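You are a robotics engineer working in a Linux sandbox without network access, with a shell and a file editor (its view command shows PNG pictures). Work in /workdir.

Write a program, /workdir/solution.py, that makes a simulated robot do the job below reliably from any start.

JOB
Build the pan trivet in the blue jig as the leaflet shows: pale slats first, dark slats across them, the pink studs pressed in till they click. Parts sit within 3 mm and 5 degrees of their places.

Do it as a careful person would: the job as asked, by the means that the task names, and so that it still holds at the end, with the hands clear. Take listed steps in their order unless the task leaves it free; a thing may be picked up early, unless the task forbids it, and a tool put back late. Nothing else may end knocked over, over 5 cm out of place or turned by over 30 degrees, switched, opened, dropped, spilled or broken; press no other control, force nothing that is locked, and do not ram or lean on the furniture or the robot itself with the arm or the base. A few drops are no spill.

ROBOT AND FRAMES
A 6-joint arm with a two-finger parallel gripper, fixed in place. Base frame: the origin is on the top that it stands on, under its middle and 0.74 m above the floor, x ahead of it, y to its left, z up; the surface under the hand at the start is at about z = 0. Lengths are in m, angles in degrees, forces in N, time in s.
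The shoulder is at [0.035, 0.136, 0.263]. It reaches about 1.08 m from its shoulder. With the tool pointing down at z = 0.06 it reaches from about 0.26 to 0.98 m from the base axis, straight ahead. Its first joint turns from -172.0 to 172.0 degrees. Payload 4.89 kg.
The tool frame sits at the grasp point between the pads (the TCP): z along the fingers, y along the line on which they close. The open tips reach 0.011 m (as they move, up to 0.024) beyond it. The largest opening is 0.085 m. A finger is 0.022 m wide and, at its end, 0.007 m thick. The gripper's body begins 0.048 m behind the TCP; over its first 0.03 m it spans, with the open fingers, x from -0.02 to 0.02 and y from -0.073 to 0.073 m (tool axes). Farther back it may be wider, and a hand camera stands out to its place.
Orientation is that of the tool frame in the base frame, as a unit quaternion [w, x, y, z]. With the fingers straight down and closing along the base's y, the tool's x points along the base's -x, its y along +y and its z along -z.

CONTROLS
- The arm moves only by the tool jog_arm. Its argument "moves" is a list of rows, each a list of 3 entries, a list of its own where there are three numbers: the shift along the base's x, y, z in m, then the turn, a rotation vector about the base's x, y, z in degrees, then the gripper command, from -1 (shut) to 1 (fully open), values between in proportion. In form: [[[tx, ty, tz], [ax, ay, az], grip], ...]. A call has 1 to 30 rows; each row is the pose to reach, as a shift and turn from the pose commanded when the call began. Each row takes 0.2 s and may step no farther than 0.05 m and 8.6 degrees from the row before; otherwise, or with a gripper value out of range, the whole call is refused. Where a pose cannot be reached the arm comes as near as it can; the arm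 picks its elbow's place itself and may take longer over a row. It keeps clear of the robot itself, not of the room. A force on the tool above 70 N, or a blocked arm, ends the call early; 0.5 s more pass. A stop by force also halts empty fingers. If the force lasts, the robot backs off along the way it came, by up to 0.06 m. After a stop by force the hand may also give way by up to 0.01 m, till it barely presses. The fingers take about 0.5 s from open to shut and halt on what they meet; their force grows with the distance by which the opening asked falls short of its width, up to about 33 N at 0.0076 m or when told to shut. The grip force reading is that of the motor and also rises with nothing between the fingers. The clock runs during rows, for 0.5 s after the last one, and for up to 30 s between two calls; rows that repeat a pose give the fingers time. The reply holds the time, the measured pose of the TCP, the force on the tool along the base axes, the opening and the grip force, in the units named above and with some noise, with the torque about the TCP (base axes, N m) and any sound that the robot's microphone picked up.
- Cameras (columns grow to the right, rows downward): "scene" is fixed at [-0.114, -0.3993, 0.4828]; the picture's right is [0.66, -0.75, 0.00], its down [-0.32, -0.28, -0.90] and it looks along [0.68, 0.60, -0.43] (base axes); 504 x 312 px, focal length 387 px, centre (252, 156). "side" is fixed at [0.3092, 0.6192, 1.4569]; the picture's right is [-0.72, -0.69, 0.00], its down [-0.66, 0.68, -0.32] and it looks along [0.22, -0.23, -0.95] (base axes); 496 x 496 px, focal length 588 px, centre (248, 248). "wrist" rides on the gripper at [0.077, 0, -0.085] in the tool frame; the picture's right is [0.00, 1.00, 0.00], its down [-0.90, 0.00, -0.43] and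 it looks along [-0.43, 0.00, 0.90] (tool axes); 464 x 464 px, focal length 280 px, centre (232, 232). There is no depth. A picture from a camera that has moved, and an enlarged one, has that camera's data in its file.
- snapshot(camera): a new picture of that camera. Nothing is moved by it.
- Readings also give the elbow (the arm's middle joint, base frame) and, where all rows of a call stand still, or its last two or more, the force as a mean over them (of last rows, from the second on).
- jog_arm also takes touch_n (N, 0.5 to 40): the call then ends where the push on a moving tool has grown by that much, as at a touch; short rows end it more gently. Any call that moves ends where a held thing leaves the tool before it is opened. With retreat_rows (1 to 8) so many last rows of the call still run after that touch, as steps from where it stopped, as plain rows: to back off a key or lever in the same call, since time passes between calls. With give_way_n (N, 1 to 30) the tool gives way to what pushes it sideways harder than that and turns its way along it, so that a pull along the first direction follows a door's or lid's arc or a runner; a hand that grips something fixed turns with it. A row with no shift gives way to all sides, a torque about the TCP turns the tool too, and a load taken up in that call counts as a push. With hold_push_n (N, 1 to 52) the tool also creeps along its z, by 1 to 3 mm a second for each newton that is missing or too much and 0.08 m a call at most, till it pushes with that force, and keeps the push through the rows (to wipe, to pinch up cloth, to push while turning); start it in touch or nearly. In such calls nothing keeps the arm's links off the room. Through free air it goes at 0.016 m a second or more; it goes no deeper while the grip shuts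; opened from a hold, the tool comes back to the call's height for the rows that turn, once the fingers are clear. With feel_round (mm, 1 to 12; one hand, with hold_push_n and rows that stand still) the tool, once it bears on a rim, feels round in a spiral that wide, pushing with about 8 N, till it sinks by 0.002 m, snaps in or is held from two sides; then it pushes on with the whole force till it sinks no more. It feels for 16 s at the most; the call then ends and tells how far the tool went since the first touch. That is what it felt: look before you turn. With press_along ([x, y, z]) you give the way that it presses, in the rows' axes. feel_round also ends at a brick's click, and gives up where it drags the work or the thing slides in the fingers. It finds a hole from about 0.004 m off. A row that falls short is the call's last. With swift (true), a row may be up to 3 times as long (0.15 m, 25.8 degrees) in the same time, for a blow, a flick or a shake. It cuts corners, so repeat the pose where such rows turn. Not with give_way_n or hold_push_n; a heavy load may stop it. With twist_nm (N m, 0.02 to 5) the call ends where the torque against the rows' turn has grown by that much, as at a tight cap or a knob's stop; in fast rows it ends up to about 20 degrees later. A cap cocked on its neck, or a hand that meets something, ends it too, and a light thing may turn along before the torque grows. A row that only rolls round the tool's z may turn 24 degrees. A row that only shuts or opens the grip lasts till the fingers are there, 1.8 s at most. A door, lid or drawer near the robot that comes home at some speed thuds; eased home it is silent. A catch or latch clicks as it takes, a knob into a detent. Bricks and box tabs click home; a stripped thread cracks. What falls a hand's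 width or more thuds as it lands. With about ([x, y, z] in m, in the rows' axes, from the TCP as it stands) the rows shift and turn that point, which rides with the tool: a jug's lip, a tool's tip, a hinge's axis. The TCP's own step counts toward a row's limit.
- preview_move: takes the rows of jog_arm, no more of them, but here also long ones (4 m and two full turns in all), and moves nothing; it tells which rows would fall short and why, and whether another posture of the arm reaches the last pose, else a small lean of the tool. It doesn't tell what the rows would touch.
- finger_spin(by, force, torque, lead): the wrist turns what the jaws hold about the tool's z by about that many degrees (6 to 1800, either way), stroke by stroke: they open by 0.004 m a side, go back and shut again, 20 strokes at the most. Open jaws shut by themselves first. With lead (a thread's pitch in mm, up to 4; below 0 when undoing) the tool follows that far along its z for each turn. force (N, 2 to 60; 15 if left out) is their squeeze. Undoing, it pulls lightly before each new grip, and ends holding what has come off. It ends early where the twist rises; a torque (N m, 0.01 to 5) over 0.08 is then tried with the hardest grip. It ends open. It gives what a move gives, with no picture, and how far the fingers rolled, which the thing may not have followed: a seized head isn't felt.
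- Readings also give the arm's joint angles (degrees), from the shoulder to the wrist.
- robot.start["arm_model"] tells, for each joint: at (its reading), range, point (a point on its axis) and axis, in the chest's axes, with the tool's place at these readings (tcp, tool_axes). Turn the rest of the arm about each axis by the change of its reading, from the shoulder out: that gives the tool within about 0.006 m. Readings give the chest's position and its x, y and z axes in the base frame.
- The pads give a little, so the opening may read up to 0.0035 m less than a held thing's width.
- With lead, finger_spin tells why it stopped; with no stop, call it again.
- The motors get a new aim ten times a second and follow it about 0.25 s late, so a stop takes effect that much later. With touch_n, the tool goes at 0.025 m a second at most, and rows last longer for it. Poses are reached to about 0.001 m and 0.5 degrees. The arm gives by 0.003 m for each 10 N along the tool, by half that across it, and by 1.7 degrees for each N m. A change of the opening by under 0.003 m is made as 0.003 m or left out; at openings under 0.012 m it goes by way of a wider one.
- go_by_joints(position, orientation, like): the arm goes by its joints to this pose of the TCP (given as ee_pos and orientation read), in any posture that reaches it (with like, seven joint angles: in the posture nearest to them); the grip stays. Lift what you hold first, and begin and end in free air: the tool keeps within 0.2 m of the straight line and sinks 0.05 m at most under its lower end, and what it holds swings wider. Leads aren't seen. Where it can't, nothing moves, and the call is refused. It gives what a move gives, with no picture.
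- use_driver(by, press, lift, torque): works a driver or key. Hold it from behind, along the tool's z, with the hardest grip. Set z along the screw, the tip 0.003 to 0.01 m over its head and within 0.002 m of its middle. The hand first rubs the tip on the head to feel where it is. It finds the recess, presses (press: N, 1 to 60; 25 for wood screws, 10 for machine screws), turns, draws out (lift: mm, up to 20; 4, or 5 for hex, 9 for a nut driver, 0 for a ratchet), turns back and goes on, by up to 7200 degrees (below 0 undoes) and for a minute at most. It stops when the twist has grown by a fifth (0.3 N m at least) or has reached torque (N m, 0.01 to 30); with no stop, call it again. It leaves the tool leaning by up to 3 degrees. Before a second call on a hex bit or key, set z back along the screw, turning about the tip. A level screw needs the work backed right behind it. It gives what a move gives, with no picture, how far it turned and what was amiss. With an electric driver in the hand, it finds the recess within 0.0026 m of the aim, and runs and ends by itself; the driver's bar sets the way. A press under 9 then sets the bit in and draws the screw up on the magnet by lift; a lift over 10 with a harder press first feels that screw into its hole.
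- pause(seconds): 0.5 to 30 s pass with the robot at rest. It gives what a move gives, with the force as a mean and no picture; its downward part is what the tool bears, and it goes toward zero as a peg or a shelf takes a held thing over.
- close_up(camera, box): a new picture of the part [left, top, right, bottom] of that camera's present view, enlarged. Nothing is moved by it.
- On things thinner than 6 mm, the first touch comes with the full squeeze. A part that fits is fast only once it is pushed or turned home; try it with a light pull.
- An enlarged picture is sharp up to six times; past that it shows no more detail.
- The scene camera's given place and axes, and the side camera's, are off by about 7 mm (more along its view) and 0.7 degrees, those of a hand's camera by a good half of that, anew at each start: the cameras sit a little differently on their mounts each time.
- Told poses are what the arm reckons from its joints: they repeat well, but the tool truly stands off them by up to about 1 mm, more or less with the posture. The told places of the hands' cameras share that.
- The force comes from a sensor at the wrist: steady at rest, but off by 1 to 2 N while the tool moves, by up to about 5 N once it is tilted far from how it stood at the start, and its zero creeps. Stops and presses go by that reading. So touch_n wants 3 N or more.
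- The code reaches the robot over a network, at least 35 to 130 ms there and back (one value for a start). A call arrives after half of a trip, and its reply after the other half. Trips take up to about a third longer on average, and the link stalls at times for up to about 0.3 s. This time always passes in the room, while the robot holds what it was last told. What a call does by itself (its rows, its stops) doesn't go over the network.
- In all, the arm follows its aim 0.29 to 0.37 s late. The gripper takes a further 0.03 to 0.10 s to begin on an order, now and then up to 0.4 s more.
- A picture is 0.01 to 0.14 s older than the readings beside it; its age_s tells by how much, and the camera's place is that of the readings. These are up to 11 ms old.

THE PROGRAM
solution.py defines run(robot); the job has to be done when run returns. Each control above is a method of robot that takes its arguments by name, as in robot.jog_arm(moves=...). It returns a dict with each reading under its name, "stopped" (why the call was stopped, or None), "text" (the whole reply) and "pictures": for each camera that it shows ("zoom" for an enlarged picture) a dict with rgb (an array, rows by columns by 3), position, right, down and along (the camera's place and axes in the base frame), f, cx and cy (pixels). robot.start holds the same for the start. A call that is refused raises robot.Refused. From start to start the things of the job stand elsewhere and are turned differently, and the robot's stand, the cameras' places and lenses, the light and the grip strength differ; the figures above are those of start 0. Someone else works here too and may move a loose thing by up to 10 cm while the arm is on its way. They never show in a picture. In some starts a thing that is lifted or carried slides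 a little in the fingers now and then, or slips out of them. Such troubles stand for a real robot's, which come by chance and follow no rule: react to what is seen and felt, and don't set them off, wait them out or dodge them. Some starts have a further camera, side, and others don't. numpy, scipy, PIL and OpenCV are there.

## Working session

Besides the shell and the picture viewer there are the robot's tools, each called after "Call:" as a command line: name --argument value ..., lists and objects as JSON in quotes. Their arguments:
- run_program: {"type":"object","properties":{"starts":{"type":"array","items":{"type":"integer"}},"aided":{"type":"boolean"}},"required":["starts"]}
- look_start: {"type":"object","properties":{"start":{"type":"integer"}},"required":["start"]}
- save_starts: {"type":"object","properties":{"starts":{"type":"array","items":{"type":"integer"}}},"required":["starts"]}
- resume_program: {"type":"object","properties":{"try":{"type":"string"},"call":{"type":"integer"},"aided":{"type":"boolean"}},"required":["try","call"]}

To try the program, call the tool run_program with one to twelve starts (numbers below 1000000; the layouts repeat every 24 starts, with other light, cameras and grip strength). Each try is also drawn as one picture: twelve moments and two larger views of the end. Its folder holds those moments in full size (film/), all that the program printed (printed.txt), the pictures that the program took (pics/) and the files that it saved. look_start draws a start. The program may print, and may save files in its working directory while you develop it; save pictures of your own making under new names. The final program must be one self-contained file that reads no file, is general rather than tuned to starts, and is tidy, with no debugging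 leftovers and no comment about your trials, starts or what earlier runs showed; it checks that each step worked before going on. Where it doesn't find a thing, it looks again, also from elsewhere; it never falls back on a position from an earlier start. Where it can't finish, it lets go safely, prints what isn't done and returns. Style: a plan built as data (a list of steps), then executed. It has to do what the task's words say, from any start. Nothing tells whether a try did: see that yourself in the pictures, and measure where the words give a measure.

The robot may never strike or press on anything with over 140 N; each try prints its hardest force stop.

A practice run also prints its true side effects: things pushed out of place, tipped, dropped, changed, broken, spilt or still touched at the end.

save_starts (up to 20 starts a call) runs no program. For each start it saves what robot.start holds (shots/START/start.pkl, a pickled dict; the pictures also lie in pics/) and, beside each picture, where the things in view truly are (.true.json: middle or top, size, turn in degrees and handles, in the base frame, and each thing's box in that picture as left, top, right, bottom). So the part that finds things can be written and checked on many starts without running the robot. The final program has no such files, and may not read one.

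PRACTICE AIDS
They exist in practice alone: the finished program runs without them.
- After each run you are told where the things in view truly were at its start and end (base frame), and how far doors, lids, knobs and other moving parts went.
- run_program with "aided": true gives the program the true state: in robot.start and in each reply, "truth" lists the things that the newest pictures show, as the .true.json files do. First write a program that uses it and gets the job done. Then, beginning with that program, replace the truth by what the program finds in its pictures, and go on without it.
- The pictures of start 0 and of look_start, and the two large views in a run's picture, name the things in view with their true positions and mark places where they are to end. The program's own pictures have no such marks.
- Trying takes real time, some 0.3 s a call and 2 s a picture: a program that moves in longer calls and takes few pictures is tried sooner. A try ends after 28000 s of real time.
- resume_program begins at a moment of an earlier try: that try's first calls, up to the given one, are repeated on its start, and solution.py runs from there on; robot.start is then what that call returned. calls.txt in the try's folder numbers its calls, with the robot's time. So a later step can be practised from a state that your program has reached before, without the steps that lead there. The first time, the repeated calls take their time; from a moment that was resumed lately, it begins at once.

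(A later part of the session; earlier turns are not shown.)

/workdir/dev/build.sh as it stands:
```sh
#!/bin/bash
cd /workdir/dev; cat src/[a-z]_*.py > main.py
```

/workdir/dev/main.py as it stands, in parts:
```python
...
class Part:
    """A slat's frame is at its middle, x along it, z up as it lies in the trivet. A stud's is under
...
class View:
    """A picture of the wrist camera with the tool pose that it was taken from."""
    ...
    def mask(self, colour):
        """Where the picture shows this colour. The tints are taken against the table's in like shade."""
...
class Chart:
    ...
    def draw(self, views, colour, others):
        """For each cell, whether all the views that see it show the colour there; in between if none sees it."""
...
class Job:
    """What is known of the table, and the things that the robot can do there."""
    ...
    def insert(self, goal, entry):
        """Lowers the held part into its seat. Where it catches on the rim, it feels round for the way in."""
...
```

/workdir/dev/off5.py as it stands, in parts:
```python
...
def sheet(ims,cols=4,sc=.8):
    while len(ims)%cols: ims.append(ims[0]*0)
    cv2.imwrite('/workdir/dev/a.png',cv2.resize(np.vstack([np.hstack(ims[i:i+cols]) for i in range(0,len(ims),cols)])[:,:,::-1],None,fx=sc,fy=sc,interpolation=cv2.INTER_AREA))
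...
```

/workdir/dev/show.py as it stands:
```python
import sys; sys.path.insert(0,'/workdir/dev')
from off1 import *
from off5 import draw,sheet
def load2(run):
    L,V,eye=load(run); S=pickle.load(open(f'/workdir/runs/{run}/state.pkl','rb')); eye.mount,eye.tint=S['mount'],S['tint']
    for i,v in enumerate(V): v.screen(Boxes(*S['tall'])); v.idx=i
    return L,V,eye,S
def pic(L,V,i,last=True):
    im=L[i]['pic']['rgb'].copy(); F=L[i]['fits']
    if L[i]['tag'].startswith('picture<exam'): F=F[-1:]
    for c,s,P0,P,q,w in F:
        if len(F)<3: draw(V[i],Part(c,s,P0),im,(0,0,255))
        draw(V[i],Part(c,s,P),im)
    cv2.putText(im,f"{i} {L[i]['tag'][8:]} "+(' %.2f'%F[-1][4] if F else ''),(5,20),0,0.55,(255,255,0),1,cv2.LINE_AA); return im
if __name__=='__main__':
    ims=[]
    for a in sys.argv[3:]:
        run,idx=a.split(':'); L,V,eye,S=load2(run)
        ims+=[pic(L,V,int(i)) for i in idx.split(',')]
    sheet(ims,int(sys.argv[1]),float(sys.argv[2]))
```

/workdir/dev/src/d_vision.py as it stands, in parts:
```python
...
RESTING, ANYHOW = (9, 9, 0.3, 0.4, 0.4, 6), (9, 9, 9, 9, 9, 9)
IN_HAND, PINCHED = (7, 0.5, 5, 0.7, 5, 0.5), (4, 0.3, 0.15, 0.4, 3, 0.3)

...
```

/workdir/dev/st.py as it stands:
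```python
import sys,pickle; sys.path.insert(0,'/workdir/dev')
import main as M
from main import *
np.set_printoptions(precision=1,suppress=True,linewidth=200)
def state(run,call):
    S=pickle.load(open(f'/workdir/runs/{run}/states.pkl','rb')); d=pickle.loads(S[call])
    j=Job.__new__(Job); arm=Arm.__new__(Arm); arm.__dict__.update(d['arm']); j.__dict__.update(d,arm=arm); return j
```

View /workdir/dev/a.png

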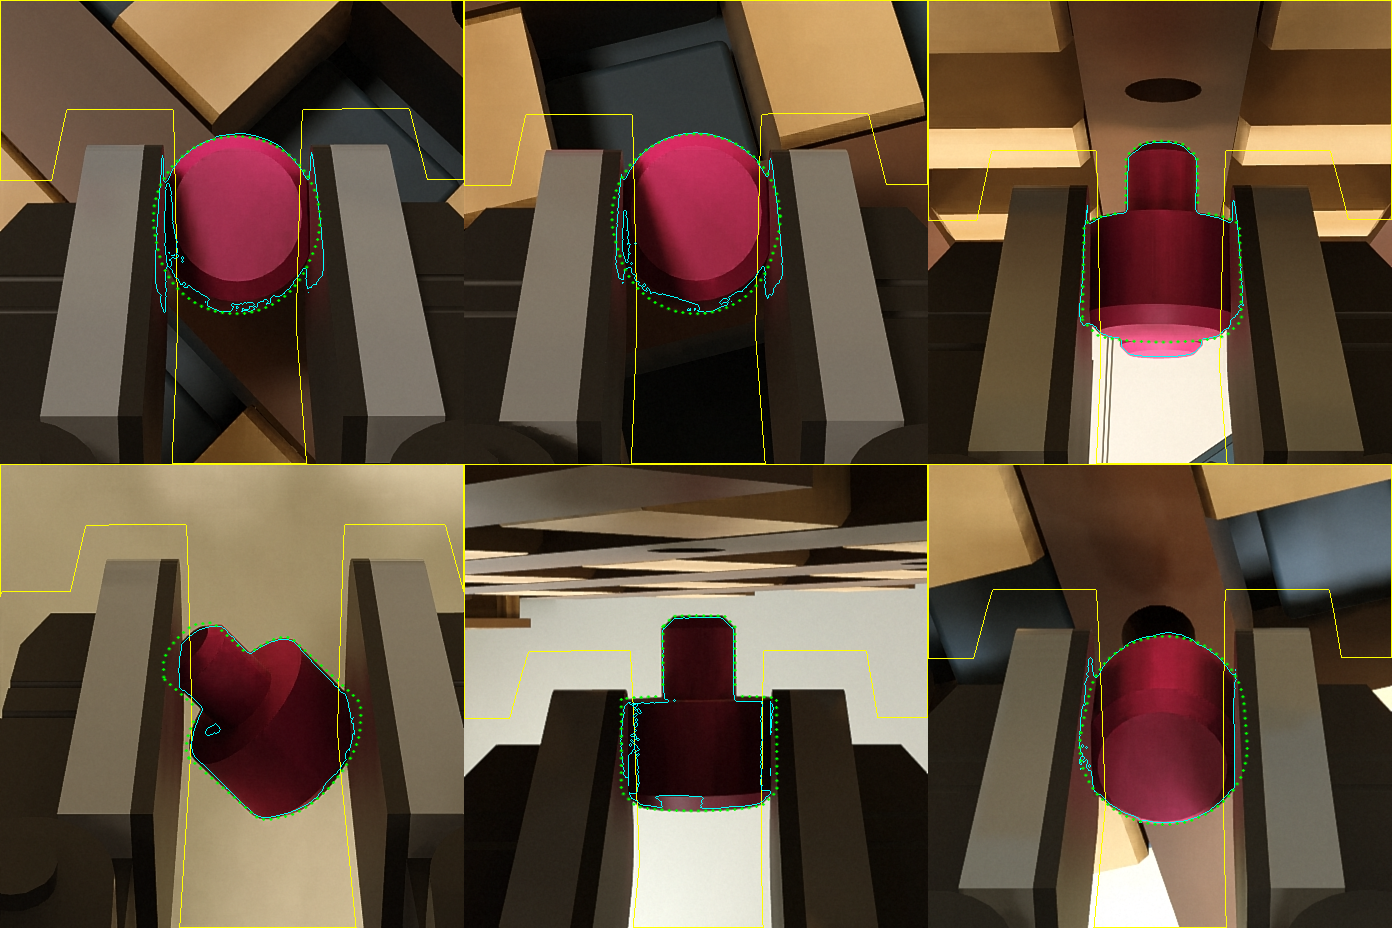

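```bash
cd /workdir && sed -i 's/(4, 0.3, 0.15, 0.4, 3, 0.3)/(4, 0.3, 0.15, 0.3, 0.4, 0.3)/' dev/src/d_vision.py && dev/build.sh && cat > solution.py <<'E'
import sys; sys.path.insert(0,'/workdir/dev')
from hooks import run
E
cat > dev/sum.sh <<'E'
#!/bin/bash
# short summary of runs: dev/sum.sh 019
for d in /workdir/runs/$1_*; do echo "== $(basename $d) $(grep -a '^END' $d/trace.txt) feel=$(grep -ac 'sank\|feel' $d/trace.txt)"; cut -c1-170 $d/printed.txt | uniq -c; done
E
chmod +x dev/sum.sh
```

```text
(no output)
```

Call:
run_program --starts '[22,0,2,3]'

```text
start 22: the program ran to its end; ended at 1036 s after 531 calls; force stops 0; side effects: none; picture: runs/019_start22/film.png
truly, at the start (base frame, m): long pale slat middle [0.538, -0.003, 0.011], turned 41.0 degrees; short pale slat middle [0.439, -0.041, 0.011], turned 45.0 degrees; long pale slat middle [0.447, 0.06, 0.011], turned 43.0 degrees; long pale slat middle [0.395, 0.073, 0.011], turned 46.0 degrees; short pale slat middle [0.374, 0.17, 0.011], turned -130.0 degrees; short dark slat middle [0.702, -0.302, 0.011], turned 36.0 degrees; long dark slat middle [0.782, -0.315, 0.011], turned 47.0 degrees; long dark slat middle [0.832, -0.336, 0.011], turned 38.0 degrees; short dark slat middle [0.827, -0.41, 0.011], turned 45.0 degrees; long dark slat middle [0.917, -0.378, 0.011], turned 43.0 degrees; silicone stud middle [0.164, 0.099, 0.008], turned 91.0 degrees; silicone stud middle [0.505, 0.035, 0.008], turned 15.0 degrees; silicone stud middle [0.53, -0.349, 0.008], turned 177.0 degrees; silicone stud middle [0.637, -0.024, 0.008], turned 174.0 degrees; silicone stud middle [0.704, -0.442, 0.013], turned -45.0 degrees; silicone stud middle [0.92, -0.457, 0.008], turned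 -40.0 degrees
truly, at the end (base frame, m): long pale slat middle [0.591, -0.187, 0.023], turned -45.0 degrees; short pale slat middle [0.647, -0.13, 0.023], turned -45.0 degrees; long pale slat middle [0.619, -0.159, 0.023], turned -45.0 degrees; long pale slat middle [0.563, -0.215, 0.023], turned -45.0 degrees; short pale slat middle [0.535, -0.244, 0.023], turned 135.0 degrees; short dark slat middle [0.647, -0.244, 0.023], turned 45.0 degrees; long dark slat middle [0.591, -0.188, 0.023], turned 45.0 degrees; long dark slat middle [0.619, -0.216, 0.023], turned 45.0 degrees; short dark slat middle [0.534, -0.131, 0.023], turned 45.0 degrees; long dark slat middle [0.563, -0.158, 0.023], turned 45.0 degrees; silicone stud middle [0.521, -0.201, 0.035], turned 71.0 degrees; silicone stud middle [0.633, -0.145, 0.035], turned 89.0 degrees; silicone stud middle [0.661, -0.173, 0.035], turned -140.0 degrees; silicone stud middle [0.652, -0.089, 0.008], turned -103.0 degrees; silicone stud middle [0.605, -0.116, 0.035], turned -59.0 degrees; silicone stud middle [0.548, -0.23, 0.035], turned 46.0 degrees
press in the stud at (0, 60): the fingers did not close on the part
press in the stud at (40, -60): the part in the hand does not look as it should
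press in the stud at (40, -60): no part for it can be taken
press in the stud at (40, -60): no part for it can be taken
press in the stud at (40, -60): no part for it can be taken
press in the stud at (40, -60): no part for it can be taken
press in the stud at (40, -60): no part for it can be taken
press in the stud at (-40, -60): no part for it can be taken
press in the stud at (-40, -60): no part for it can be taken
press in the stud at (-40, -60): no part for it can be taken
press in the stud at (-40, -60): no part for it can be taken
not done: press in the stud at (40, -60)

start 0: the program ran to its end; ended at 810 s after 408 calls; force stops 0; side effects: none; picture: runs/019_start0/film.png
truly, at the start (base frame, m): long pale slat middle [0.787, 0.313, 0.011], turned -51.0 degrees; short pale slat middle [0.819, 0.356, 0.011], turned -47.0 degrees; long pale slat middle [0.859, 0.379, 0.011], turned -49.0 degrees; long pale slat middle [0.843, 0.603, 0.011], turned 141.0 degrees; short pale slat middle [0.903, 0.441, 0.011], turned -24.0 degrees; short dark slat middle [0.525, 0.074, 0.011], turned -50.0 degrees; long dark slat middle [0.511, 0.019, 0.011], turned -48.0 degrees; long dark slat middle [0.489, -0.028, 0.011], turned -40.0 degrees; short dark slat middle [0.405, -0.024, 0.011], turned -54.0 degrees; long dark slat middle [0.363, -0.058, 0.011], turned -50.0 degrees; silicone stud middle [0.742, 0.58, 0.008], turned -143.0 degrees; silicone stud middle [0.631, 0.467, 0.008], turned -47.0 degrees; silicone stud middle [0.78, 0.256, 0.008], turned 166.0 degrees; silicone stud middle [0.576, 0.337, 0.008], turned 177.0 degrees; silicone stud middle [0.379, 0.082, 0.008], turned 103.0 degrees; silicone stud middle [0.356, -0.164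, 0.008], turned -13.0 degrees
truly, at the end (base frame, m): long pale slat middle [0.626, 0.223, 0.023], turned -135.0 degrees; short pale slat middle [0.683, 0.166, 0.023], turned -135.0 degrees; long pale slat middle [0.654, 0.195, 0.023], turned -135.0 degrees; long pale slat middle [0.598, 0.251, 0.023], turned 45.0 degrees; short pale slat middle [0.569, 0.279, 0.023], turned -135.0 degrees; short dark slat middle [0.57, 0.166, 0.023], turned -45.0 degrees; long dark slat middle [0.626, 0.223, 0.023], turned -45.0 degrees; long dark slat middle [0.598, 0.194, 0.023], turned -45.0 degrees; short dark slat middle [0.682, 0.28, 0.023], turned -45.0 degrees; long dark slat middle [0.654, 0.251, 0.023], turned -45.0 degrees; silicone stud middle [0.556, 0.237, 0.035], turned -34.0 degrees; silicone stud middle [0.697, 0.209, 0.035], turned -153.0 degrees; silicone stud middle [0.668, 0.181, 0.035], turned -124.0 degrees; silicone stud middle [0.641, 0.152, 0.035], turned 122.0 degrees; silicone stud middle [0.583, 0.266, 0.035], turned 134.0 degrees; silicone stud middle [0.611, 0.293, 0.035], turned 123.0 degrees
the trivet is built

start 2: the program ran to its end; ended at 1019 s after 555 calls; force stops 0; side effects: none; picture: runs/019_start2/film.png
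truly, at the start (base frame, m): long pale slat middle [0.497, -0.061, 0.011], turned 42.0 degrees; short pale slat middle [0.483, -0.012, 0.011], turned 42.0 degrees; long pale slat middle [0.422, 0.047, 0.011], turned 43.0 degrees; long pale slat middle [0.396, 0.078, 0.011], turned 45.0 degrees; short pale slat middle [0.301, 0.097, 0.011], turned 42.0 degrees; short dark slat middle [0.773, -0.213, 0.011], turned 35.0 degrees; long dark slat middle [0.804, -0.314, 0.011], turned 46.0 degrees; long dark slat middle [0.82, -0.347, 0.011], turned 45.0 degrees; short dark slat middle [0.822, -0.427, 0.011], turned 49.0 degrees; long dark slat middle [0.957, -0.405, 0.011], turned 53.0 degrees; silicone stud middle [0.336, -0.074, 0.013], turned -45.0 degrees; silicone stud middle [0.391, -0.215, 0.008], turned 60.0 degrees; silicone stud middle [0.447, -0.249, 0.008], turned 111.0 degrees; silicone stud middle [0.66, -0.466, 0.008], turned -60.0 degrees; silicone stud middle [0.806, -0.506, 0.008], turned 147.0 degrees; leaflet middle [0.709, 0.084, 0.133], turned -43.0 degrees
truly, at the end (base frame, m): long pale slat middle [0.591, -0.188, 0.023], turned -45.0 degrees; short pale slat middle [0.647, -0.131, 0.023], turned -45.0 degrees; long pale slat middle [0.619, -0.16, 0.023], turned 135.0 degrees; long pale slat middle [0.563, -0.216, 0.023], turned -45.0 degrees; short pale slat middle [0.534, -0.244, 0.023], turned -45.0 degrees; short dark slat middle [0.647, -0.244, 0.023], turned 45.0 degrees; long dark slat middle [0.591, -0.188, 0.023], turned 45.0 degrees; long dark slat middle [0.619, -0.216, 0.023], turned 45.0 degrees; short dark slat middle [0.534, -0.131, 0.023], turned 45.0 degrees; long dark slat middle [0.562, -0.159, 0.023], turned 45.0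 degrees; silicone stud middle [0.605, -0.117, 0.035], turned -135.0 degrees; silicone stud middle [0.336, -0.074, 0.013], turned -45.0 degrees; silicone stud middle [0.633, -0.145, 0.035], turned 101.0 degrees; silicone stud middle [0.463, -0.031, 0.009], turned 103.0 degrees; silicone stud middle [0.661, -0.173, 0.035], turned -141.0 degrees; silicone stud middle [0.549, -0.23, 0.035], turned -99.0 degrees
press in the stud at (0, 60): the part in the hand does not look as it should
press in the stud at (40, 60): the fingers did not close on the part
press in the stud at (40, 60): the fingers did not close on the part
press in the stud at (40, -60): no part for it can be taken
press in the stud at (40, -60): no part for it can be taken
press in the stud at (40, -60): no part for it can be taken
press in the stud at (40, -60): no part for it can be taken
press in the stud at (40, -60): no part for it can be taken
press in the stud at (40, -60): no part for it can be taken
press in the stud at (-40, -60): no part for it can be taken
press in the stud at (-40, -60): no part for it can be taken
press in the stud at (-40, -60): no part for it can be taken
press in the stud at (-40, -60): no part for it can be taken
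press in the stud at (-40, -60): no part for it can be taken
press in the stud at (-40, -60): no part for it can be taken
not done: press in the stud at (40, -60); press in the stud at (-40, -60)

start 3: the program ran to its end; ended at 952 s after 463 calls; force stops 0; side effects: none; picture: runs/019_start3/film.png
truly, at the start (base frame, m): long pale slat middle [0.453, -0.172, 0.011], turned 50.0 degrees; short pale slat middle [0.463, -0.082, 0.011], turned 33.0 degrees; long pale slat middle [0.444, -0.029, 0.011], turned 43.0 degrees; long pale slat middle [0.415, 0.011, 0.011], turned 47.0 degrees; short pale slat middle [0.323, 0.01, 0.011], turned 26.0 degrees; short dark slat middle [0.746, -0.369, 0.011], turned 44.0 degrees; long dark slat middle [0.781, -0.388, 0.011], turned 43.0 degrees; long dark slat middle [0.827, -0.421, 0.011], turned 43.0 degrees; short dark slat middle [0.843, -0.464, 0.011], turned 40.0 degrees; long dark slat middle [0.92, -0.537, 0.011], turned 88.0 degrees; silicone stud middle [0.308, -0.209, 0.008], turned -109.0 degrees; silicone stud middle [0.336, -0.145, 0.013], turned -45.0 degrees; silicone stud middle [0.564, -0.064, 0.008], turned -38.0 degrees; silicone stud middle [0.522, -0.459, 0.008], turned 179.0 degrees; silicone stud middle [0.704, -0.513, 0.013], turned -45.0 degrees; silicone stud middle [0.813, -0.621, 0.008], turned -56.0 degrees
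truly, at the end (base frame, m): long pale slat middle [0.59, -0.258, 0.023], turned -45.0 degrees; short pale slat middle [0.647, -0.202, 0.023], turned -44.0 degrees; long pale slat middle [0.619, -0.23, 0.023], turned 135.0 degrees; long pale slat middle [0.562, -0.287, 0.023], turned -45.0 degrees; short pale slat middle [0.534, -0.315, 0.023], turned -45.0 degrees; short dark slat middle [0.647, -0.315, 0.023], turned 45.0 degrees; long dark slat middle [0.591, -0.258, 0.023], turned 45.0 degrees; long dark slat middle [0.619, -0.286, 0.023], turned 45.0 degrees; short dark slat middle [0.534, -0.202, 0.023], turned 45.0 degrees; long dark slat middle [0.562, -0.231, 0.023], turned 45.0 degrees; silicone stud middle [0.604, -0.188, 0.035], turned -123.0 degrees; silicone stud middle [0.336, -0.145, 0.013], turned -45.0 degrees; silicone stud middle [0.633, -0.216, 0.035], turned -133.0 degrees; silicone stud middle [0.661, -0.244, 0.035], turned -130.0 degrees; silicone stud middle [0.519, -0.273, 0.035], turned -102.0 degrees; silicone stud middle [0.548, -0.3, 0.035], turned -131.0 degrees
press in the stud at (40, 60): the fingers did not close on the part
press in the stud at (40, -60): no part for it can be taken
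press in the stud at (40, -60): the fingers did not close on the part
press in the stud at (40, -60): no part for it can be taken
press in the stud at (40, -60): no part for it can be taken
press in the stud at (40, -60): no part for it can be taken
press in the stud at (40, -60): no part for it can be taken
not done: press in the stud at (40, -60)
```

```bash
cd /workdir && for s in 22 2 3; do echo "=== $s"; sed -n '/STEP press/,$p' runs/019_start$s/trace.txt | grep -v "settle_stud\|touch_top\|track.*take<\|let_go" | cut -c1-150 | awk '!seen[$0]++' | head -75; done
```

```text
=== 22
STEP press in the stud at (0, 60) t411 real385 call 201
    examined 39 ('pink', 0) [ -83.9  147.3    7.4 -104.5  -37.3 -104.6] z [1. 0. 0.] True
    choose pink open 30 lean 30/60 camup 0.5 tip [-0.8  0.   6. ] t0.0
    t422 take<fetch<press_in_stud err [0.5 0.2 0.1] F [-0.3 -0.5  0. ] w29.9  
    t423 grip<take<fetch err [0. 0. 0.] F [-0.5 -0.4 -0.2] w0.0  
    t425 grip<take<fetch err [0. 0. 0.] F [-0.2 -0.5 -0.3] w29.9  
TROUBLE the fingers did not close on the part call 210
STEP find the loose parts t426 real397 call 210
    parts [41, 42, 43, 44, 45] pi0(72,-156,7)0 pi0(423,42,7)0 pi0(260,-100,17)0 pi0(-26,113,17)0 pi0(-503,-100,7)0 pi0(-218,95,7)0
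STEP press in the stud at (0, 60) t443 real410 call 221
    examined 46 ('pink', 0) [ -26.2  112.2    7.6 -109.1  -31.6 -108.9] z [ 1.  0. -0.] True
    choose None pink [-26.2 112.2   7.6]
    examined 47 ('pink', 0) [-217.    97.2    7.4   46.9  -81.1   46.8] z [ 1.  0. -0.] True
    choose None pink [-217.    97.2    7.4]
    choose pink open 30 lean 0/0 camup 0.0 tip [-2. -0.  3.] t0.5
    choose pink open 30 lean 0/0 camup 0.0 tip [-2.  0.  3.] t0.3
    t459 take<restage<fetch err [ 0.9  0.5 -0.5] F [ 0.  -0.4 -0.1] w30.3  
    t460 grip<take<restage err [0. 0. 0.] F [ 0.  -0.5 -0.2] w14.3  
    track 49 look_in_hand<put_down<restage pink 0 d [-0.1  0.   0.3  0.1 -0.3 -0. ] q1.00 at [-199.5   59.4   47.2]
    t469 put_down<restage<fetch err [0.5 0.2 1.6] F [-0.2 -0.5  0.3] w14.3 stopped in row 11: the force on the tool changed by as much as was ask 
    examined 50 ('pink', 0) [-196.4   63.3    7.5   90.5  -52.7   90.4] z [ 1.  0. -0.] True
    choose pink open 30 lean 45/45 camup 0.7 tip [1.5 0.  4.3] t0.0
    t481 take<fetch<press_in_stud err [-0.5 -0.3  0.8] F [ 0.6  1.5 -1.5] w29.9  
    t483 grip<take<fetch err [0. 0. 0.] F [ 0.6  1.3 -1.5] w13.9  
    track 52 look_in_hand<insert<press_in_stud pink 0 d [-0.1  0.2  0.4 -0.1 -0.  -0. ] q1.00 at [ 0.1 59.9 56.5]
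    t493 insert<press_in_stud<carry_out err [ 0.4 -0.3  0.1] F [-0.8 -0.3  4.4] w15.0  
    track 53 press_in_stud<carry_out<run pink 0 d [ 0.2  0.8  0.7 -0.  -0.2  0.5] q0.98 at [ 0.2 60.8 35.7]
    t508 rise<press_in_stud<carry_out err [-0.2 -0.6  1.8] F [-5.3  1.9 19.9] w0.0   snap
STEP press in the stud at (40, 60) t510 real474 call 259
    examined 54 ('pink', 0) [  70.8 -158.2    7.4 -102.9  -39.5 -102.7] z [ 1.  0. -0.] True
    choose pink open 30 lean 45/45 camup -0.7 tip [1.5 0.  4.3] t0.0
    t524 take<fetch<press_in_stud err [0.4 0.1 0.7] F [ 0.  -0.1  0.3] w29.9  
    t525 grip<take<fetch err [0. 0. 0.] F [-0.2 -0.2  0.3] w14.3  
    track 56 look_in_hand<insert<press_in_stud pink 0 d [ 0.5  0.2 -0.1 -0.   0.1 -0. ] q1.03 at [39.6 58.7 56.4]
    t535 insert<press_in_stud<carry_out err [ 1.2 -0.1  4.1] F [ 0.   1.5 -0.6] w14.3 stopped in row 8: the force on the tool changed by as much as wa
    t540 insert<press_in_stud<carry_out err [ 0.  -1.1 -5.7] F [ 0.   1.5 -0.4] w15.0 stopped in row 2: it sank and bears again, or is held from two s
    track 57 press_in_stud<carry_out<run pink 0 d [ 0.9  0.8  1.3 -2.   0.1  0.2] q1.00 at [40.9 60.8 36.3]
    t556 rise<press_in_stud<carry_out err [-0.4  0.   2.5] F [-5.7  3.1 23.6] w0.0   snap
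STEP press in the stud at (-40, 60) t558 real523 call 283
    examined 58 ('pink', 0) [ 260.2 -100.7   12.6    0.    -0.   105.5] z [0. 0. 1.] True
    choose pink open 30 lean 0/0 camup 0.0 tip [0. 0. 2.] t0.1
    choose pink open 30 lean 0/0 camup -0.0 tip [0. 0. 2.] t0.1
    t567 take<fetch<press_in_stud err [-0.1  0.4 -0.4] F [-0.4 -0.3  0.2] w29.9  
    t568 grip<take<fetch err [0. 0. 0.] F [-0.6 -0.3  0.5] w14.3  
    track 60 look_in_hand<insert<press_in_stud pink 0 d [ 0.1 -0.   0.   0.   0.  -0. ] q0.60 at [-40.5  59.2  55.6]
    t577 insert<press_in_stud<carry_out err [ 0.2 -0.   3.9] F [-0.3 -0.1  0.5] w14.3 stopped in row 8: the force on the tool changed by as much as wa
    t584 insert<press_in_stud<carry_out err [-2.7 -0.7 -5.5] F [ 1.1 -0.2  0.5] w15.0 stopped in row 2: it sank and bears again, or is held from two s
    track 61 press_in_stud<carry_out<run pink 0 d [-1.  -1.3  0.8  0.7  0.2 -1.2] q1.00 at [-41.   58.7  35.8]
    t600 rise<press_in_stud<carry_out err [-0.2  0.1  2. ] F [-4.9  3.1 27.5] w0.0   snap
STEP press in the stud at (0, -60) t602 real564 call 307
    examined 62 ('pink', 0) [424.3  41.7   7.5   4.1 -90.    4.1] z [ 1. -0. -0.] True
    t616 take<fetch<press_in_stud err [-1.   0.4 -0. ] F [-0.5  0.7  1.6] w29.9  
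    t618 grip<take<fetch err [0.  0.  0.1] F [-0.5  0.6  1.5] w14.3  
    track 64 look_in_hand<insert<press_in_stud pink 0 d [ 0.2  0.   0.  -0.  -0.2 -0. ] q0.72 at [  0.9 -59.2  55.8]
    t629 insert<press_in_stud<carry_out err [-0.3 -0.   0.4] F [-0.8 -0.6  1. ] w15.0  
    track 65 press_in_stud<carry_out<run pink 0 d [-0.  -0.4  1.   0.8 -0.2  0.5] q1.00 at [ -0.  -60.4  36. ]
    t646 rise<press_in_stud<carry_out err [-0.1  0.1  2.1] F [-7.   4.9 28.6] w0.0   snap
STEP press in the stud at (40, -60) t647 real600 call 330
    examined 66 ('pink', 0) [-505.4  -99.3    7.2  100.9  -41.4  101.2] z [1. 0. 0.] True
    choose None pink [-505.4  -99.3    7.2]
    choose pink open 30 lean 60/60 camup 0.9 tip [4.2 4.7 3. ] t0.1
    t659 take<restage<fetch err [ 1.  -0.2  0.6] F [0.1 0.1 0.2] w29.9  
    t661 grip<take<restage err [0. 0. 0.] F [0.1 0.  0.3] w17.7  
    track 68 look_in_hand<put_down<restage pink 0 d [ 0.1  0.3  1.9 -0.6  0.4 -0. ] q0.92 at [-358.    19.5   47.6]
    t671 put_down<restage<fetch err [0.4 0.3 1.5] F [-1.3 -0.6  2.4] w17.7 stopped in row 11: the force on the tool changed by as much as was ask 
    examined 69 ('pink', 0) [-359.3   21.6    7.4 -127.    -0.7 -126.9] z [ 1.  0. -0.] True
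    t688 take<fetch<press_in_stud err [ 0.2 -0.8  0.3] F [ 0.2  0.7 -0.8] w30.3  
    t689 grip<take<fetch err [0. 0. 0.] F [ 0.1  0.6 -0.9] w13.9  
    track 71 look_in_hand<insert<press_in_stud pink 0 d [ 0.4  0.6 -0.1 -0.1 -0.  -0. ] q0.49 at [ 39.8 -60.9  55.9]
TROUBLE the part in the hand does not look as it should call 354
STEP find the loose parts t696 real636 call 354
    t704 put_down<empty_hand<survey err [0.3 0.2 1.1] F [-1.2 -0.1  4.2] w13.9  
    parts [72, 73, 74, 75, 76] pi0(42,-180,7)0 pi0(-24,116,7)0
STEP press in the stud at (40, -60) t725 real655 call 371
    examined 77 ('pink', 0) [  41.2 -179.6   17.9  177.9   27.2    0. ] z [ 0.  0. -1.] True
=== 2
STEP press in the stud at (0, 60) t371 real349 call 199
    examined 39 ('pink', 0) [ -58.7 -144.4    7.5  113.7  -24.5  114. ] z [1. 0. 0.] True
    choose pink open 30 lean 45/45 camup -0.7 tip [1.5 0.  4.3] t0.0
    t383 take<fetch<press_in_stud err [-1.   0.5 -0.3] F [-1.3  1.7  0.2] w30.0  
    t384 grip<take<fetch err [0. 0. 0.] F [-0.9  2.  -0.1] w14.4  
    track 41 look_in_hand<insert<press_in_stud pink 0 d [-0.7  0.8  0.1 -0.  -0.   0. ] q0.40 at [ 0.7 59.1 56.4]
TROUBLE the part in the hand does not look as it should call 209
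STEP find the loose parts t389 real365 call 209
    t397 put_down<empty_hand<survey err [0.4 0.1 1.6] F [ 1.1 -2.2  1. ] w14.8 stopped in row 11: the force on the tool changed by as much as was ask 
    parts [42, 43, 44, 45, 46] pi0(-200,22,7)0 pi0(-373,122,7)0 pi0(-121,-162,7)0 pi0(380,-71,7)0 pi0(-260,-100,17)0 pi0(244,-148,7)0
STEP press in the stud at (0, 60) t420 real391 call 226
    examined 47 ('pink', 0) [-199.9   20.5   17.9  124.  -130.4    0.1] z [ 0.  0. -1.] True
    choose None pink [-199.9   20.5   17.9]
    examined 48 ('pink', 0) [-121.2 -160.3    7.5   80.1  -61.4   80.3] z [1. 0. 0.] True
    t439 take<fetch<press_in_stud err [-0.5  0.2  0.5] F [-1.1  1.4 -1. ] w30.0  
    t440 grip<take<fetch err [ 0.  -0.1 -0.1] F [-0.8  1.7 -1.1] w14.4  
    track 50 look_in_hand<insert<press_in_stud pink 0 d [ 0.1  0.8 -0.1 -0.1  0.1 -0. ] q0.51 at [ 0.3 59.5 56.9]
    t450 insert<press_in_stud<carry_out err [-0.4 -0.5  3. ] F [ 1.3 -2.4  0.6] w14.4 stopped in row 8: the force on the tool changed by as much as wa
    t456 insert<press_in_stud<carry_out err [-2.3  0.9 -3.2] F [ 1.1 -1.5  1.1] w14.8 stopped in row 2: it sank and bears again, or is held from two s
    track 51 press_in_stud<carry_out<run pink 0 d [-0.8 -1.2  0.8  0.2  0.7 -0.3] q1.00 at [-0.8 58.8 35.8]
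    t472 rise<press_in_stud<carry_out err [-0.5  0.1  2.5] F [-3.8  1.  24.5] w0.0   snap
STEP press in the stud at (40, 60) t474 real450 call 252
    examined 52 ('pink', 0) [-260.1 -100.1   12.4   -0.2   -0.1 -126.1] z [ 0. -0.  1.] True
    choose pink open 30 lean 45/45 camup 0.7 tip [1.5 0.  4.3] t0.1
    t488 take<fetch<press_in_stud err [-0.4  0.4 -0. ] F [-1.7  2.5  1.1] w30.0  
    t490 grip<take<fetch err [0.6 0.2 0.4] F [0.6 3.9 0.5] w26.4  
    t491 grip<take<fetch err [-0.4 -0.1 -0.1] F [-1.   2.7 -0.3] w30.0  
TROUBLE the fingers did not close on the part call 261
STEP find the loose parts t492 real465 call 261
    parts [54, 55, 56, 57, 58] pi0(-200,22,7)0 pi0(-373,121,7)0 pi0(-260,-100,17)0 pi0(244,-147,7)0 pi0(380,-71,7)0
STEP press in the stud at (40, 60) t507 real478 call 272
    examined 59 ('pink', 0) [-199.8   20.6   17.9  140.2 -112.7    0.2] z [ 0.  0. -1.] True
    choose None pink [-199.8   20.6   17.9]
    examined 60 ('pink', 0) [-259.6  -99.9   22.1 -109.7 -142.6   -0.1] z [ 0. -0. -1.] True
    choose None pink [-259.6  -99.9   22.1]
    choose pink open 30 lean 60/30 camup 0.9 tip [-1.3  0.  10.7] t1.2
    choose pink open 30 lean 60/30 camup 0.9 tip [-1.7  0.   4. ] t1.0
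    t525 take<restage<fetch err [-0.1 -0.4 -0.3] F [-1.1  3.3  0.9] w30.0  
    t527 grip<take<restage err [ 0.1 -0.1  0.1] F [0.8 4.  1. ] w26.0  
    t528 grip<take<restage err [ 0.  -0.1  0. ] F [-1.3  2.8  0.5] w29.6  
TROUBLE the fingers did not close on the part call 283
STEP find the loose parts t529 real498 call 283
    parts [62, 63, 64, 65, 66] pi0(-201,20,17)0 pi0(380,-72,7)0 pi0(244,-147,7)0 pi0(-373,121,7)0 pi0(-260,-100,17)0
STEP press in the stud at (40, 60) t545 real509 call 294
    examined 67 ('pink', 0) [-200.    20.7   17.9 -146.9 -104.     0. ] z [-0. -0. -1.] True
    choose None pink [-200.    20.7   17.9]
    examined 68 ('pink', 0) [-259.6 -100.1   22.1  175.5  -39.9    0. ] z [ 0.  0. -1.] True
    choose None pink [-259.6 -100.1   22.1]
    examined 69 ('pink', 0) [ 247.4 -148.5    7.5  -11.7  -89.6  -11.7] z [ 1. -0. -0.] True
    choose pink open 30 lean 38/52 camup -0.6 tip [0.5 0.  5.2] t0.0
    t566 take<fetch<press_in_stud err [ 0.1  0.6 -0.5] F [ 0.4 -1.5  0. ] w30.0  
    t567 grip<take<fetch err [ 0.  -0.1  0.1] F [ 0.4 -1.2  0.1] w14.4  
    track 71 look_in_hand<insert<press_in_stud pink 0 d [ 0.3  0.6 -0.1 -0.2 -0.2  0. ] q1.00 at [39.9 59.6 55.9]
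    t578 insert<press_in_stud<carry_out err [-0.4  0.1  1. ] F [-0.5  0.7 -1.2] w14.8  
    track 72 press_in_stud<carry_out<run pink 0 d [-0.6 -0.1  1.1 -0.7  0.  -1.7] q1.00 at [39.4 59.9 36.1]
    t593 rise<press_in_stud<carry_out err [-0.1  0.3  2.1] F [-5.1  2.5 24. ] w0.0   snap
STEP press in the stud at (-40, 60) t594 real552 call 321
    examined 73 ('pink', 0) [-371.8  118.5    7.5  -58.9  -75.1  -59.1] z [ 1. -0.  0.] True
    t608 take<fetch<press_in_stud err [-0.2 -0.4 -0. ] F [ 0.7 -0.1  1.3] w30.0  
    t609 grip<take<fetch err [0. 0. 0.] F [1.1 0.  1. ] w14.4  
    track 75 look_in_hand<insert<press_in_stud pink 0 d [ 0.2  0.5 -0.1 -0.1  0.2  0. ] q1.00 at [-38.4  59.5  56. ]
    t619 insert<press_in_stud<carry_out err [0.3 0.1 0.6] F [-1.9  0.4  0.8] w14.8  
    track 76 press_in_stud<carry_out<run pink 0 d [-0.   0.9  1.1 -1.3  0.4  0.4] q1.00 at [-40.   60.9  36.1]
    t633 rise<press_in_stud<carry_out err [-0.4 -0.1  1.8] F [-4.   2.9 21. ] w0.0   snap
STEP press in the stud at (0, -60) t634 real588 call 343
    examined 77 ('pink', 0) [ 377.4  -73.1    7.6 -120.7  -13.4 -120.5] z [ 1.  0. -0.] True
    choose None pink [377.4 -73.1   7.6]
    choose pink open 30 lean 0/0 camup -0.0 tip [-2. -0.  3.] t0.5
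    choose pink open 30 lean 0/0 camup 0.0 tip [-2. -0.  3.] t0.4
    t647 take<restage<fetch err [ 0.1  0.4 -0. ] F [ 0.6  0.  -0.6] w30.0  
    t648 grip<take<restage err [0. 0. 0.] F [ 0.  -0.1 -0.4] w14.4  
    track 79 look_in_hand<put_down<restage pink 0 d [ 0.1 -0.  -0.3 -0.  -0.   0. ] q1.00 at [279.8  19.6  48. ]
    t657 put_down<restage<fetch err [0.5 0.  2.1] F [0.4 0.5 0.5] w14.4 stopped in row 10: the force on the tool changed by as much as was ask 
    examined 80 ('pink', 0) [284.4  20.8   7.6 -69.4 -69.4 -69.2] z [ 1. -0. -0.] True
    choose pink open 30 lean 30/60 camup -0.5 tip [-0.8  0.   6. ] t0.0
=== 3
STEP press in the stud at (0, 60) t472 real486 call 213
    examined 42 ('pink', 0) [-154.4  119.     7.6    5.7  -89.9    5.7] z [ 1. -0. -0.] True
    choose pink open 30 lean 45/45 camup -0.7 tip [1.5 0.  4.3] t0.0
    t484 take<fetch<press_in_stud err [ 0.9 -0.1 -0.6] F [ 1.3  0.1 -0.4] w30.4  
    t486 grip<take<fetch err [ 0.  -0.1  0. ] F [ 1.2  0.2 -0.6] w14.4  
    track 44 look_in_hand<insert<press_in_stud pink 0 d [ 0.4  0.1 -0.1  0.  -0.1  0. ] q1.03 at [-0.3 59.1 56.6]
    t496 insert<press_in_stud<carry_out err [ 0.4 -0.3  2.6] F [ 0.1 -0.3 -1.1] w14.4 stopped in row 8: the force on the tool changed by as much as wa
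    t514 insert<press_in_stud<carry_out err [-0.6 -1.6 -3.7] F [-1.   2.1  7.6] w16.0  
    track 45 press_in_stud<carry_out<run pink 0 d [ 0.8 -0.3  1.1 -0.4 -0.2  0.6] q0.98 at [ 0.8 59.7 36.1]
    t528 rise<press_in_stud<carry_out err [-0.3  0.1  2.2] F [-5.9  2.9 19.6] w0.0   snap
STEP press in the stud at (40, 60) t530 real556 call 236
    examined 46 ('pink', 0) [ 259.9  -99.6   22.4   93.7 -153.7    0. ] z [ 0.  0. -1.] True
    choose None pink [259.9 -99.6  22.4]
    choose pink open 30 lean 30/60 camup -0.5 tip [ 2.7 -0.  10.3] t0.7
    choose pink open 30 lean 30/60 camup -0.5 tip [ 4.2 -0.   7.7] t0.7
    t544 take<restage<fetch err [ 0.1 -0.5 -0.5] F [ 0.6 -0.2 -0.4] w30.1  
    t545 grip<take<restage err [0.7 0.6 0.2] F [ 2.3  2.1 -0.3] w25.9  
    t546 grip<take<restage err [-0.3 -0.3 -0.1] F [ 0.6  0.2 -0.8] w29.5  
TROUBLE the fingers did not close on the part call 245
STEP find the loose parts t548 real568 call 245
    parts [48, 49, 50, 51, 52] pi0(-235,-163,7)0 pi0(95,-190,7)0 pi0(412,-100,7)0 pi0(260,-101,17)0 pi0(-260,-100,17)0
STEP press in the stud at (40, 60) t568 real580 call 257
    examined 53 ('pink', 0) [259.7 -99.6  22.3 166.  -69.5   0. ] z [ 0.  0. -1.] True
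    choose None pink [259.7 -99.6  22.3]
    examined 54 ('pink', 0) [  92.6 -190.6    7.4 -101.8  -40.6 -101.8] z [ 1.  0. -0.] True
    choose pink open 30 lean 38/52 camup -0.6 tip [0.5 0.  5.2] t0.0
    t584 take<fetch<press_in_stud err [ 0.6  0.2 -0.8] F [0.1 1.5 0.1] w30.4  
    t585 grip<take<fetch err [ 0.  -0.1  0.1] F [0.3 1.4 0.4] w14.4  
    track 56 look_in_hand<insert<press_in_stud pink 0 d [ 0.4 -0.6 -0.1  0.1 -0.2  0. ] q1.03 at [39.4 58.9 56. ]
    t596 insert<press_in_stud<carry_out err [-0.5  0.9  0.6] F [ 1.2 -0.4 -1.3] w14.8  
    track 57 press_in_stud<carry_out<run pink 0 d [-0.2  0.5  1.9 -2.8 -0.4  0.1] q0.98 at [39.8 60.5 36.9]
    t612 rise<press_in_stud<carry_out err [-0.3 -0.3  2. ] F [-4.   2.7 25.2] w0.0   snap
STEP press in the stud at (-40, 60) t613 real614 call 282
    examined 58 ('pink', 0) [-260.7  -99.7   22.4  174.7  -43.4    0.1] z [ 0.  0. -1.] True
    choose None pink [-260.7  -99.7   22.4]
    examined 59 ('pink', 0) [-234.3 -165.4    7.5  -49.5  -80.   -49.4] z [ 1. -0. -0.] True
    choose None pink [-234.3 -165.4    7.5]
    choose pink open 30 lean 0/0 camup 0.0 tip [-2.  0.  3.] t0.4
    choose pink open 30 lean 0/0 camup 0.0 tip [-2. -0.  3.] t0.4
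    t626 take<restage<fetch err [-0.   0.2 -0.3] F [0.  0.5 0.7] w30.1  
    t628 grip<take<restage err [0. 0. 0.] F [-0.1  0.3  0.3] w14.4  
    track 61 look_in_hand<put_down<restage pink 0 d [-0.  -0.5 -0.3 -0.   0.3 -0. ] q1.00 at [-120.1 -220.9   47.8]
    t636 put_down<restage<fetch err [ 0.2 -0.2  1.7] F [0.2 0.2 0.6] w14.4 stopped in row 11: the force on the tool changed by as much as was ask 
    examined 62 ('pink', 0) [-119.  -219.     7.6  -69.3  -69.5  -69.1] z [ 1. -0. -0.] True
    t647 take<fetch<press_in_stud err [ 0.2  0.9 -0.5] F [0.8 0.7 0.5] w30.1  
    t648 grip<take<fetch err [0.  0.2 0.1] F [1.  1.4 1. ] w14.0  
    track 64 look_in_hand<insert<press_in_stud pink 0 d [ 0.  -0.9 -0.   0.1 -0.   0. ] q1.00 at [-40.7  60.2  55.2]
    t658 insert<press_in_stud<carry_out err [ 0.1  0.7 -0.2] F [ 0.7 -1.  -1.5] w14.8  
    track 65 press_in_stud<carry_out<run pink 0 d [ 0.9  0.3  1.4 -0.5 -0.3  0.6] q0.96 at [-39.1  60.3  36.4]
    t672 rise<press_in_stud<carry_out err [-0.1  0.5  1.8] F [-5.1  2.6 20.5] w0.0   snap
STEP press in the stud at (0, -60) t674 real663 call 320
    examined 66 ('pink', 0) [415.5 -99.3   7.4  -9.1 -89.7  -9. ] z [ 1. -0. -0.] True
    t690 take<fetch<press_in_stud err [-0.2 -0.2  0.1] F [0.6 0.4 0.4] w30.1  
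    t691 grip<take<fetch err [0. 0. 0.] F [0.7 0.6 0.7] w14.4  
    track 68 look_in_hand<insert<press_in_stud pink 0 d [ 0.5 -0.6 -0.   0.2 -0.5  0. ] q0.87 at [ -0.4 -60.7  55.9]
    t703 insert<press_in_stud<carry_out err [-0.1 -0.4  2.3] F [ 0.9 -0.5 -1.7] w14.8 stopped in row 10: the force on the tool changed by as much as w
    t721 insert<press_in_stud<carry_out err [ 1.4  1.4 -4. ] F [-10.8  -3.8   4.8] w16.0  
    track 69 press_in_stud<carry_out<run pink 0 d [ 0.7  1.7  1.4 -1.1 -0.1  2. ] q0.97 at [  0.7 -58.3  36.4]
    t736 rise<press_in_stud<carry_out err [-0.1  0.1  2.4] F [-4.7  4.5 20.7] w0.0   snap
STEP press in the stud at (40, -60) t737 real740 call 343
TROUBLE no part for it can be taken call 343
STEP find the loose parts t737 real742 call 343
    parts [70, 71, 72, 73, 74] pi0(-260,-101,17)0 pi0(260,-101,17)0
STEP press in the stud at (40, -60) t757 real755 call 354
    examined 75 ('pink', 0) [259.6 -99.8  22.4 163.6 -75.    0. ] z [ 0.  0. -1.] True
    choose None pink [259.6 -99.8  22.4]
    examined 76 ('pink', 0) [-260.5 -100.1   12.7   -0.4   -0.1 -155.8] z [0. 0. 1.] True
    choose pink open 30 lean 45/45 camup 0.7 tip [1.5 0.  4.3] t0.1
    t773 take<fetch<press_in_stud err [0.  0.2 0.3] F [-0.4  1.2 -1. ] w30.1  
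    t774 grip<take<fetch err [1.7 0.9 0.2] F [ 4.4  3.2 -0.3] w26.5  
    t776 grip<take<fetch err [0.1 0.  0. ] F [-0.6  1.  -0.9] w30.1  
TROUBLE the fingers did not close on the part call 365
STEP find the loose parts t778 real768 call 365
    parts [78, 79, 80, 81, 82] pi0(260,-100,17)0 pi0(-260,-100,17)0
STEP press in the stud at (40, -60) t794 real778 call 376
```

```bash
cd /workdir && cat > dev/inh.py <<'E'
from show import *
ims=[]
for a in sys.argv[2:]:
  run,idx=a.split(':'); L,V,eye,S=load2(run)
  for i in map(int,idx.split(',')):
    l=L[i]; c,s,P0,P,q,w=l['fits'][-1]
    v=View(eye,l['pic'],l['p'],l['w'])
    im=(255*(l['pic']['rgb']/255.)**0.6).astype(np.uint8); 
    for m,col in ((v.clear,(255,255,0)),(v.mask(c),(0,255,255))):
        cv2.drawContours(im,cv2.findContours(m.astype(np.uint8),cv2.RETR_LIST,cv2.CHAIN_APPROX_NONE)[0],-1,col,1)
    draw(v,Part(c,s,P),im); cv2.putText(im,f"{run} {i} {q:.2f}",(5,20),0,0.55,(255,255,255),1,cv2.LINE_AA); ims.append(im)
sheet(ims,int(sys.argv[1]),1)
E
python3 dev/inh.py 3 019_start22:71,60,40,46 019_start2:41,50; grep -a -B1 -A3 "not where\|track 1[0-9] take" runs/019_start22/trace.txt | head -12 | cut -c1-150
```

```text
    choose pale open 30 lean 0/0 camup -0.0 tip [-20.   0.  -3.] t0.5
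    track 15 take<fetch<lay_slat pale 210 d [-0.6  0.3  0.1  0.   0.1  0.1] q0.91 at [-168.2   93.    11.4]
    choose pale open 30 lean 0/0 camup 0.0 tip [-20.   0.  -3.] t0.5
    t72 take<fetch<lay_slat err [ 0.1 -0.1 -0.2] F [-0.4  0.   0.1] w29.6  
    t74 grip<take<fetch err [0.  0.  0.1] F [-0.4  0.1  0.3] w16.0  
--
    choose pale open 30 lean 1/0 camup 0.0 tip [-20.   0.  -3.] t0.4
    track 17 take<fetch<lay_slat pale 210 d [-0.3  0.8  0.1  0.2  0.1  0.1] q0.93 at [-277.    73.3   11.2]
    choose pale open 30 lean 0/0 camup 0.0 tip [-20.   0.  -3.] t0.4
    t105 take<fetch<lay_slat err [0.1 0.5 0.6] F [-0.4  0.2  0.2] w29.9  
    t106 grip<take<fetch err [0.1 0.  0.1] F [-0.3  0.2  0.2] w16.0  
--
```

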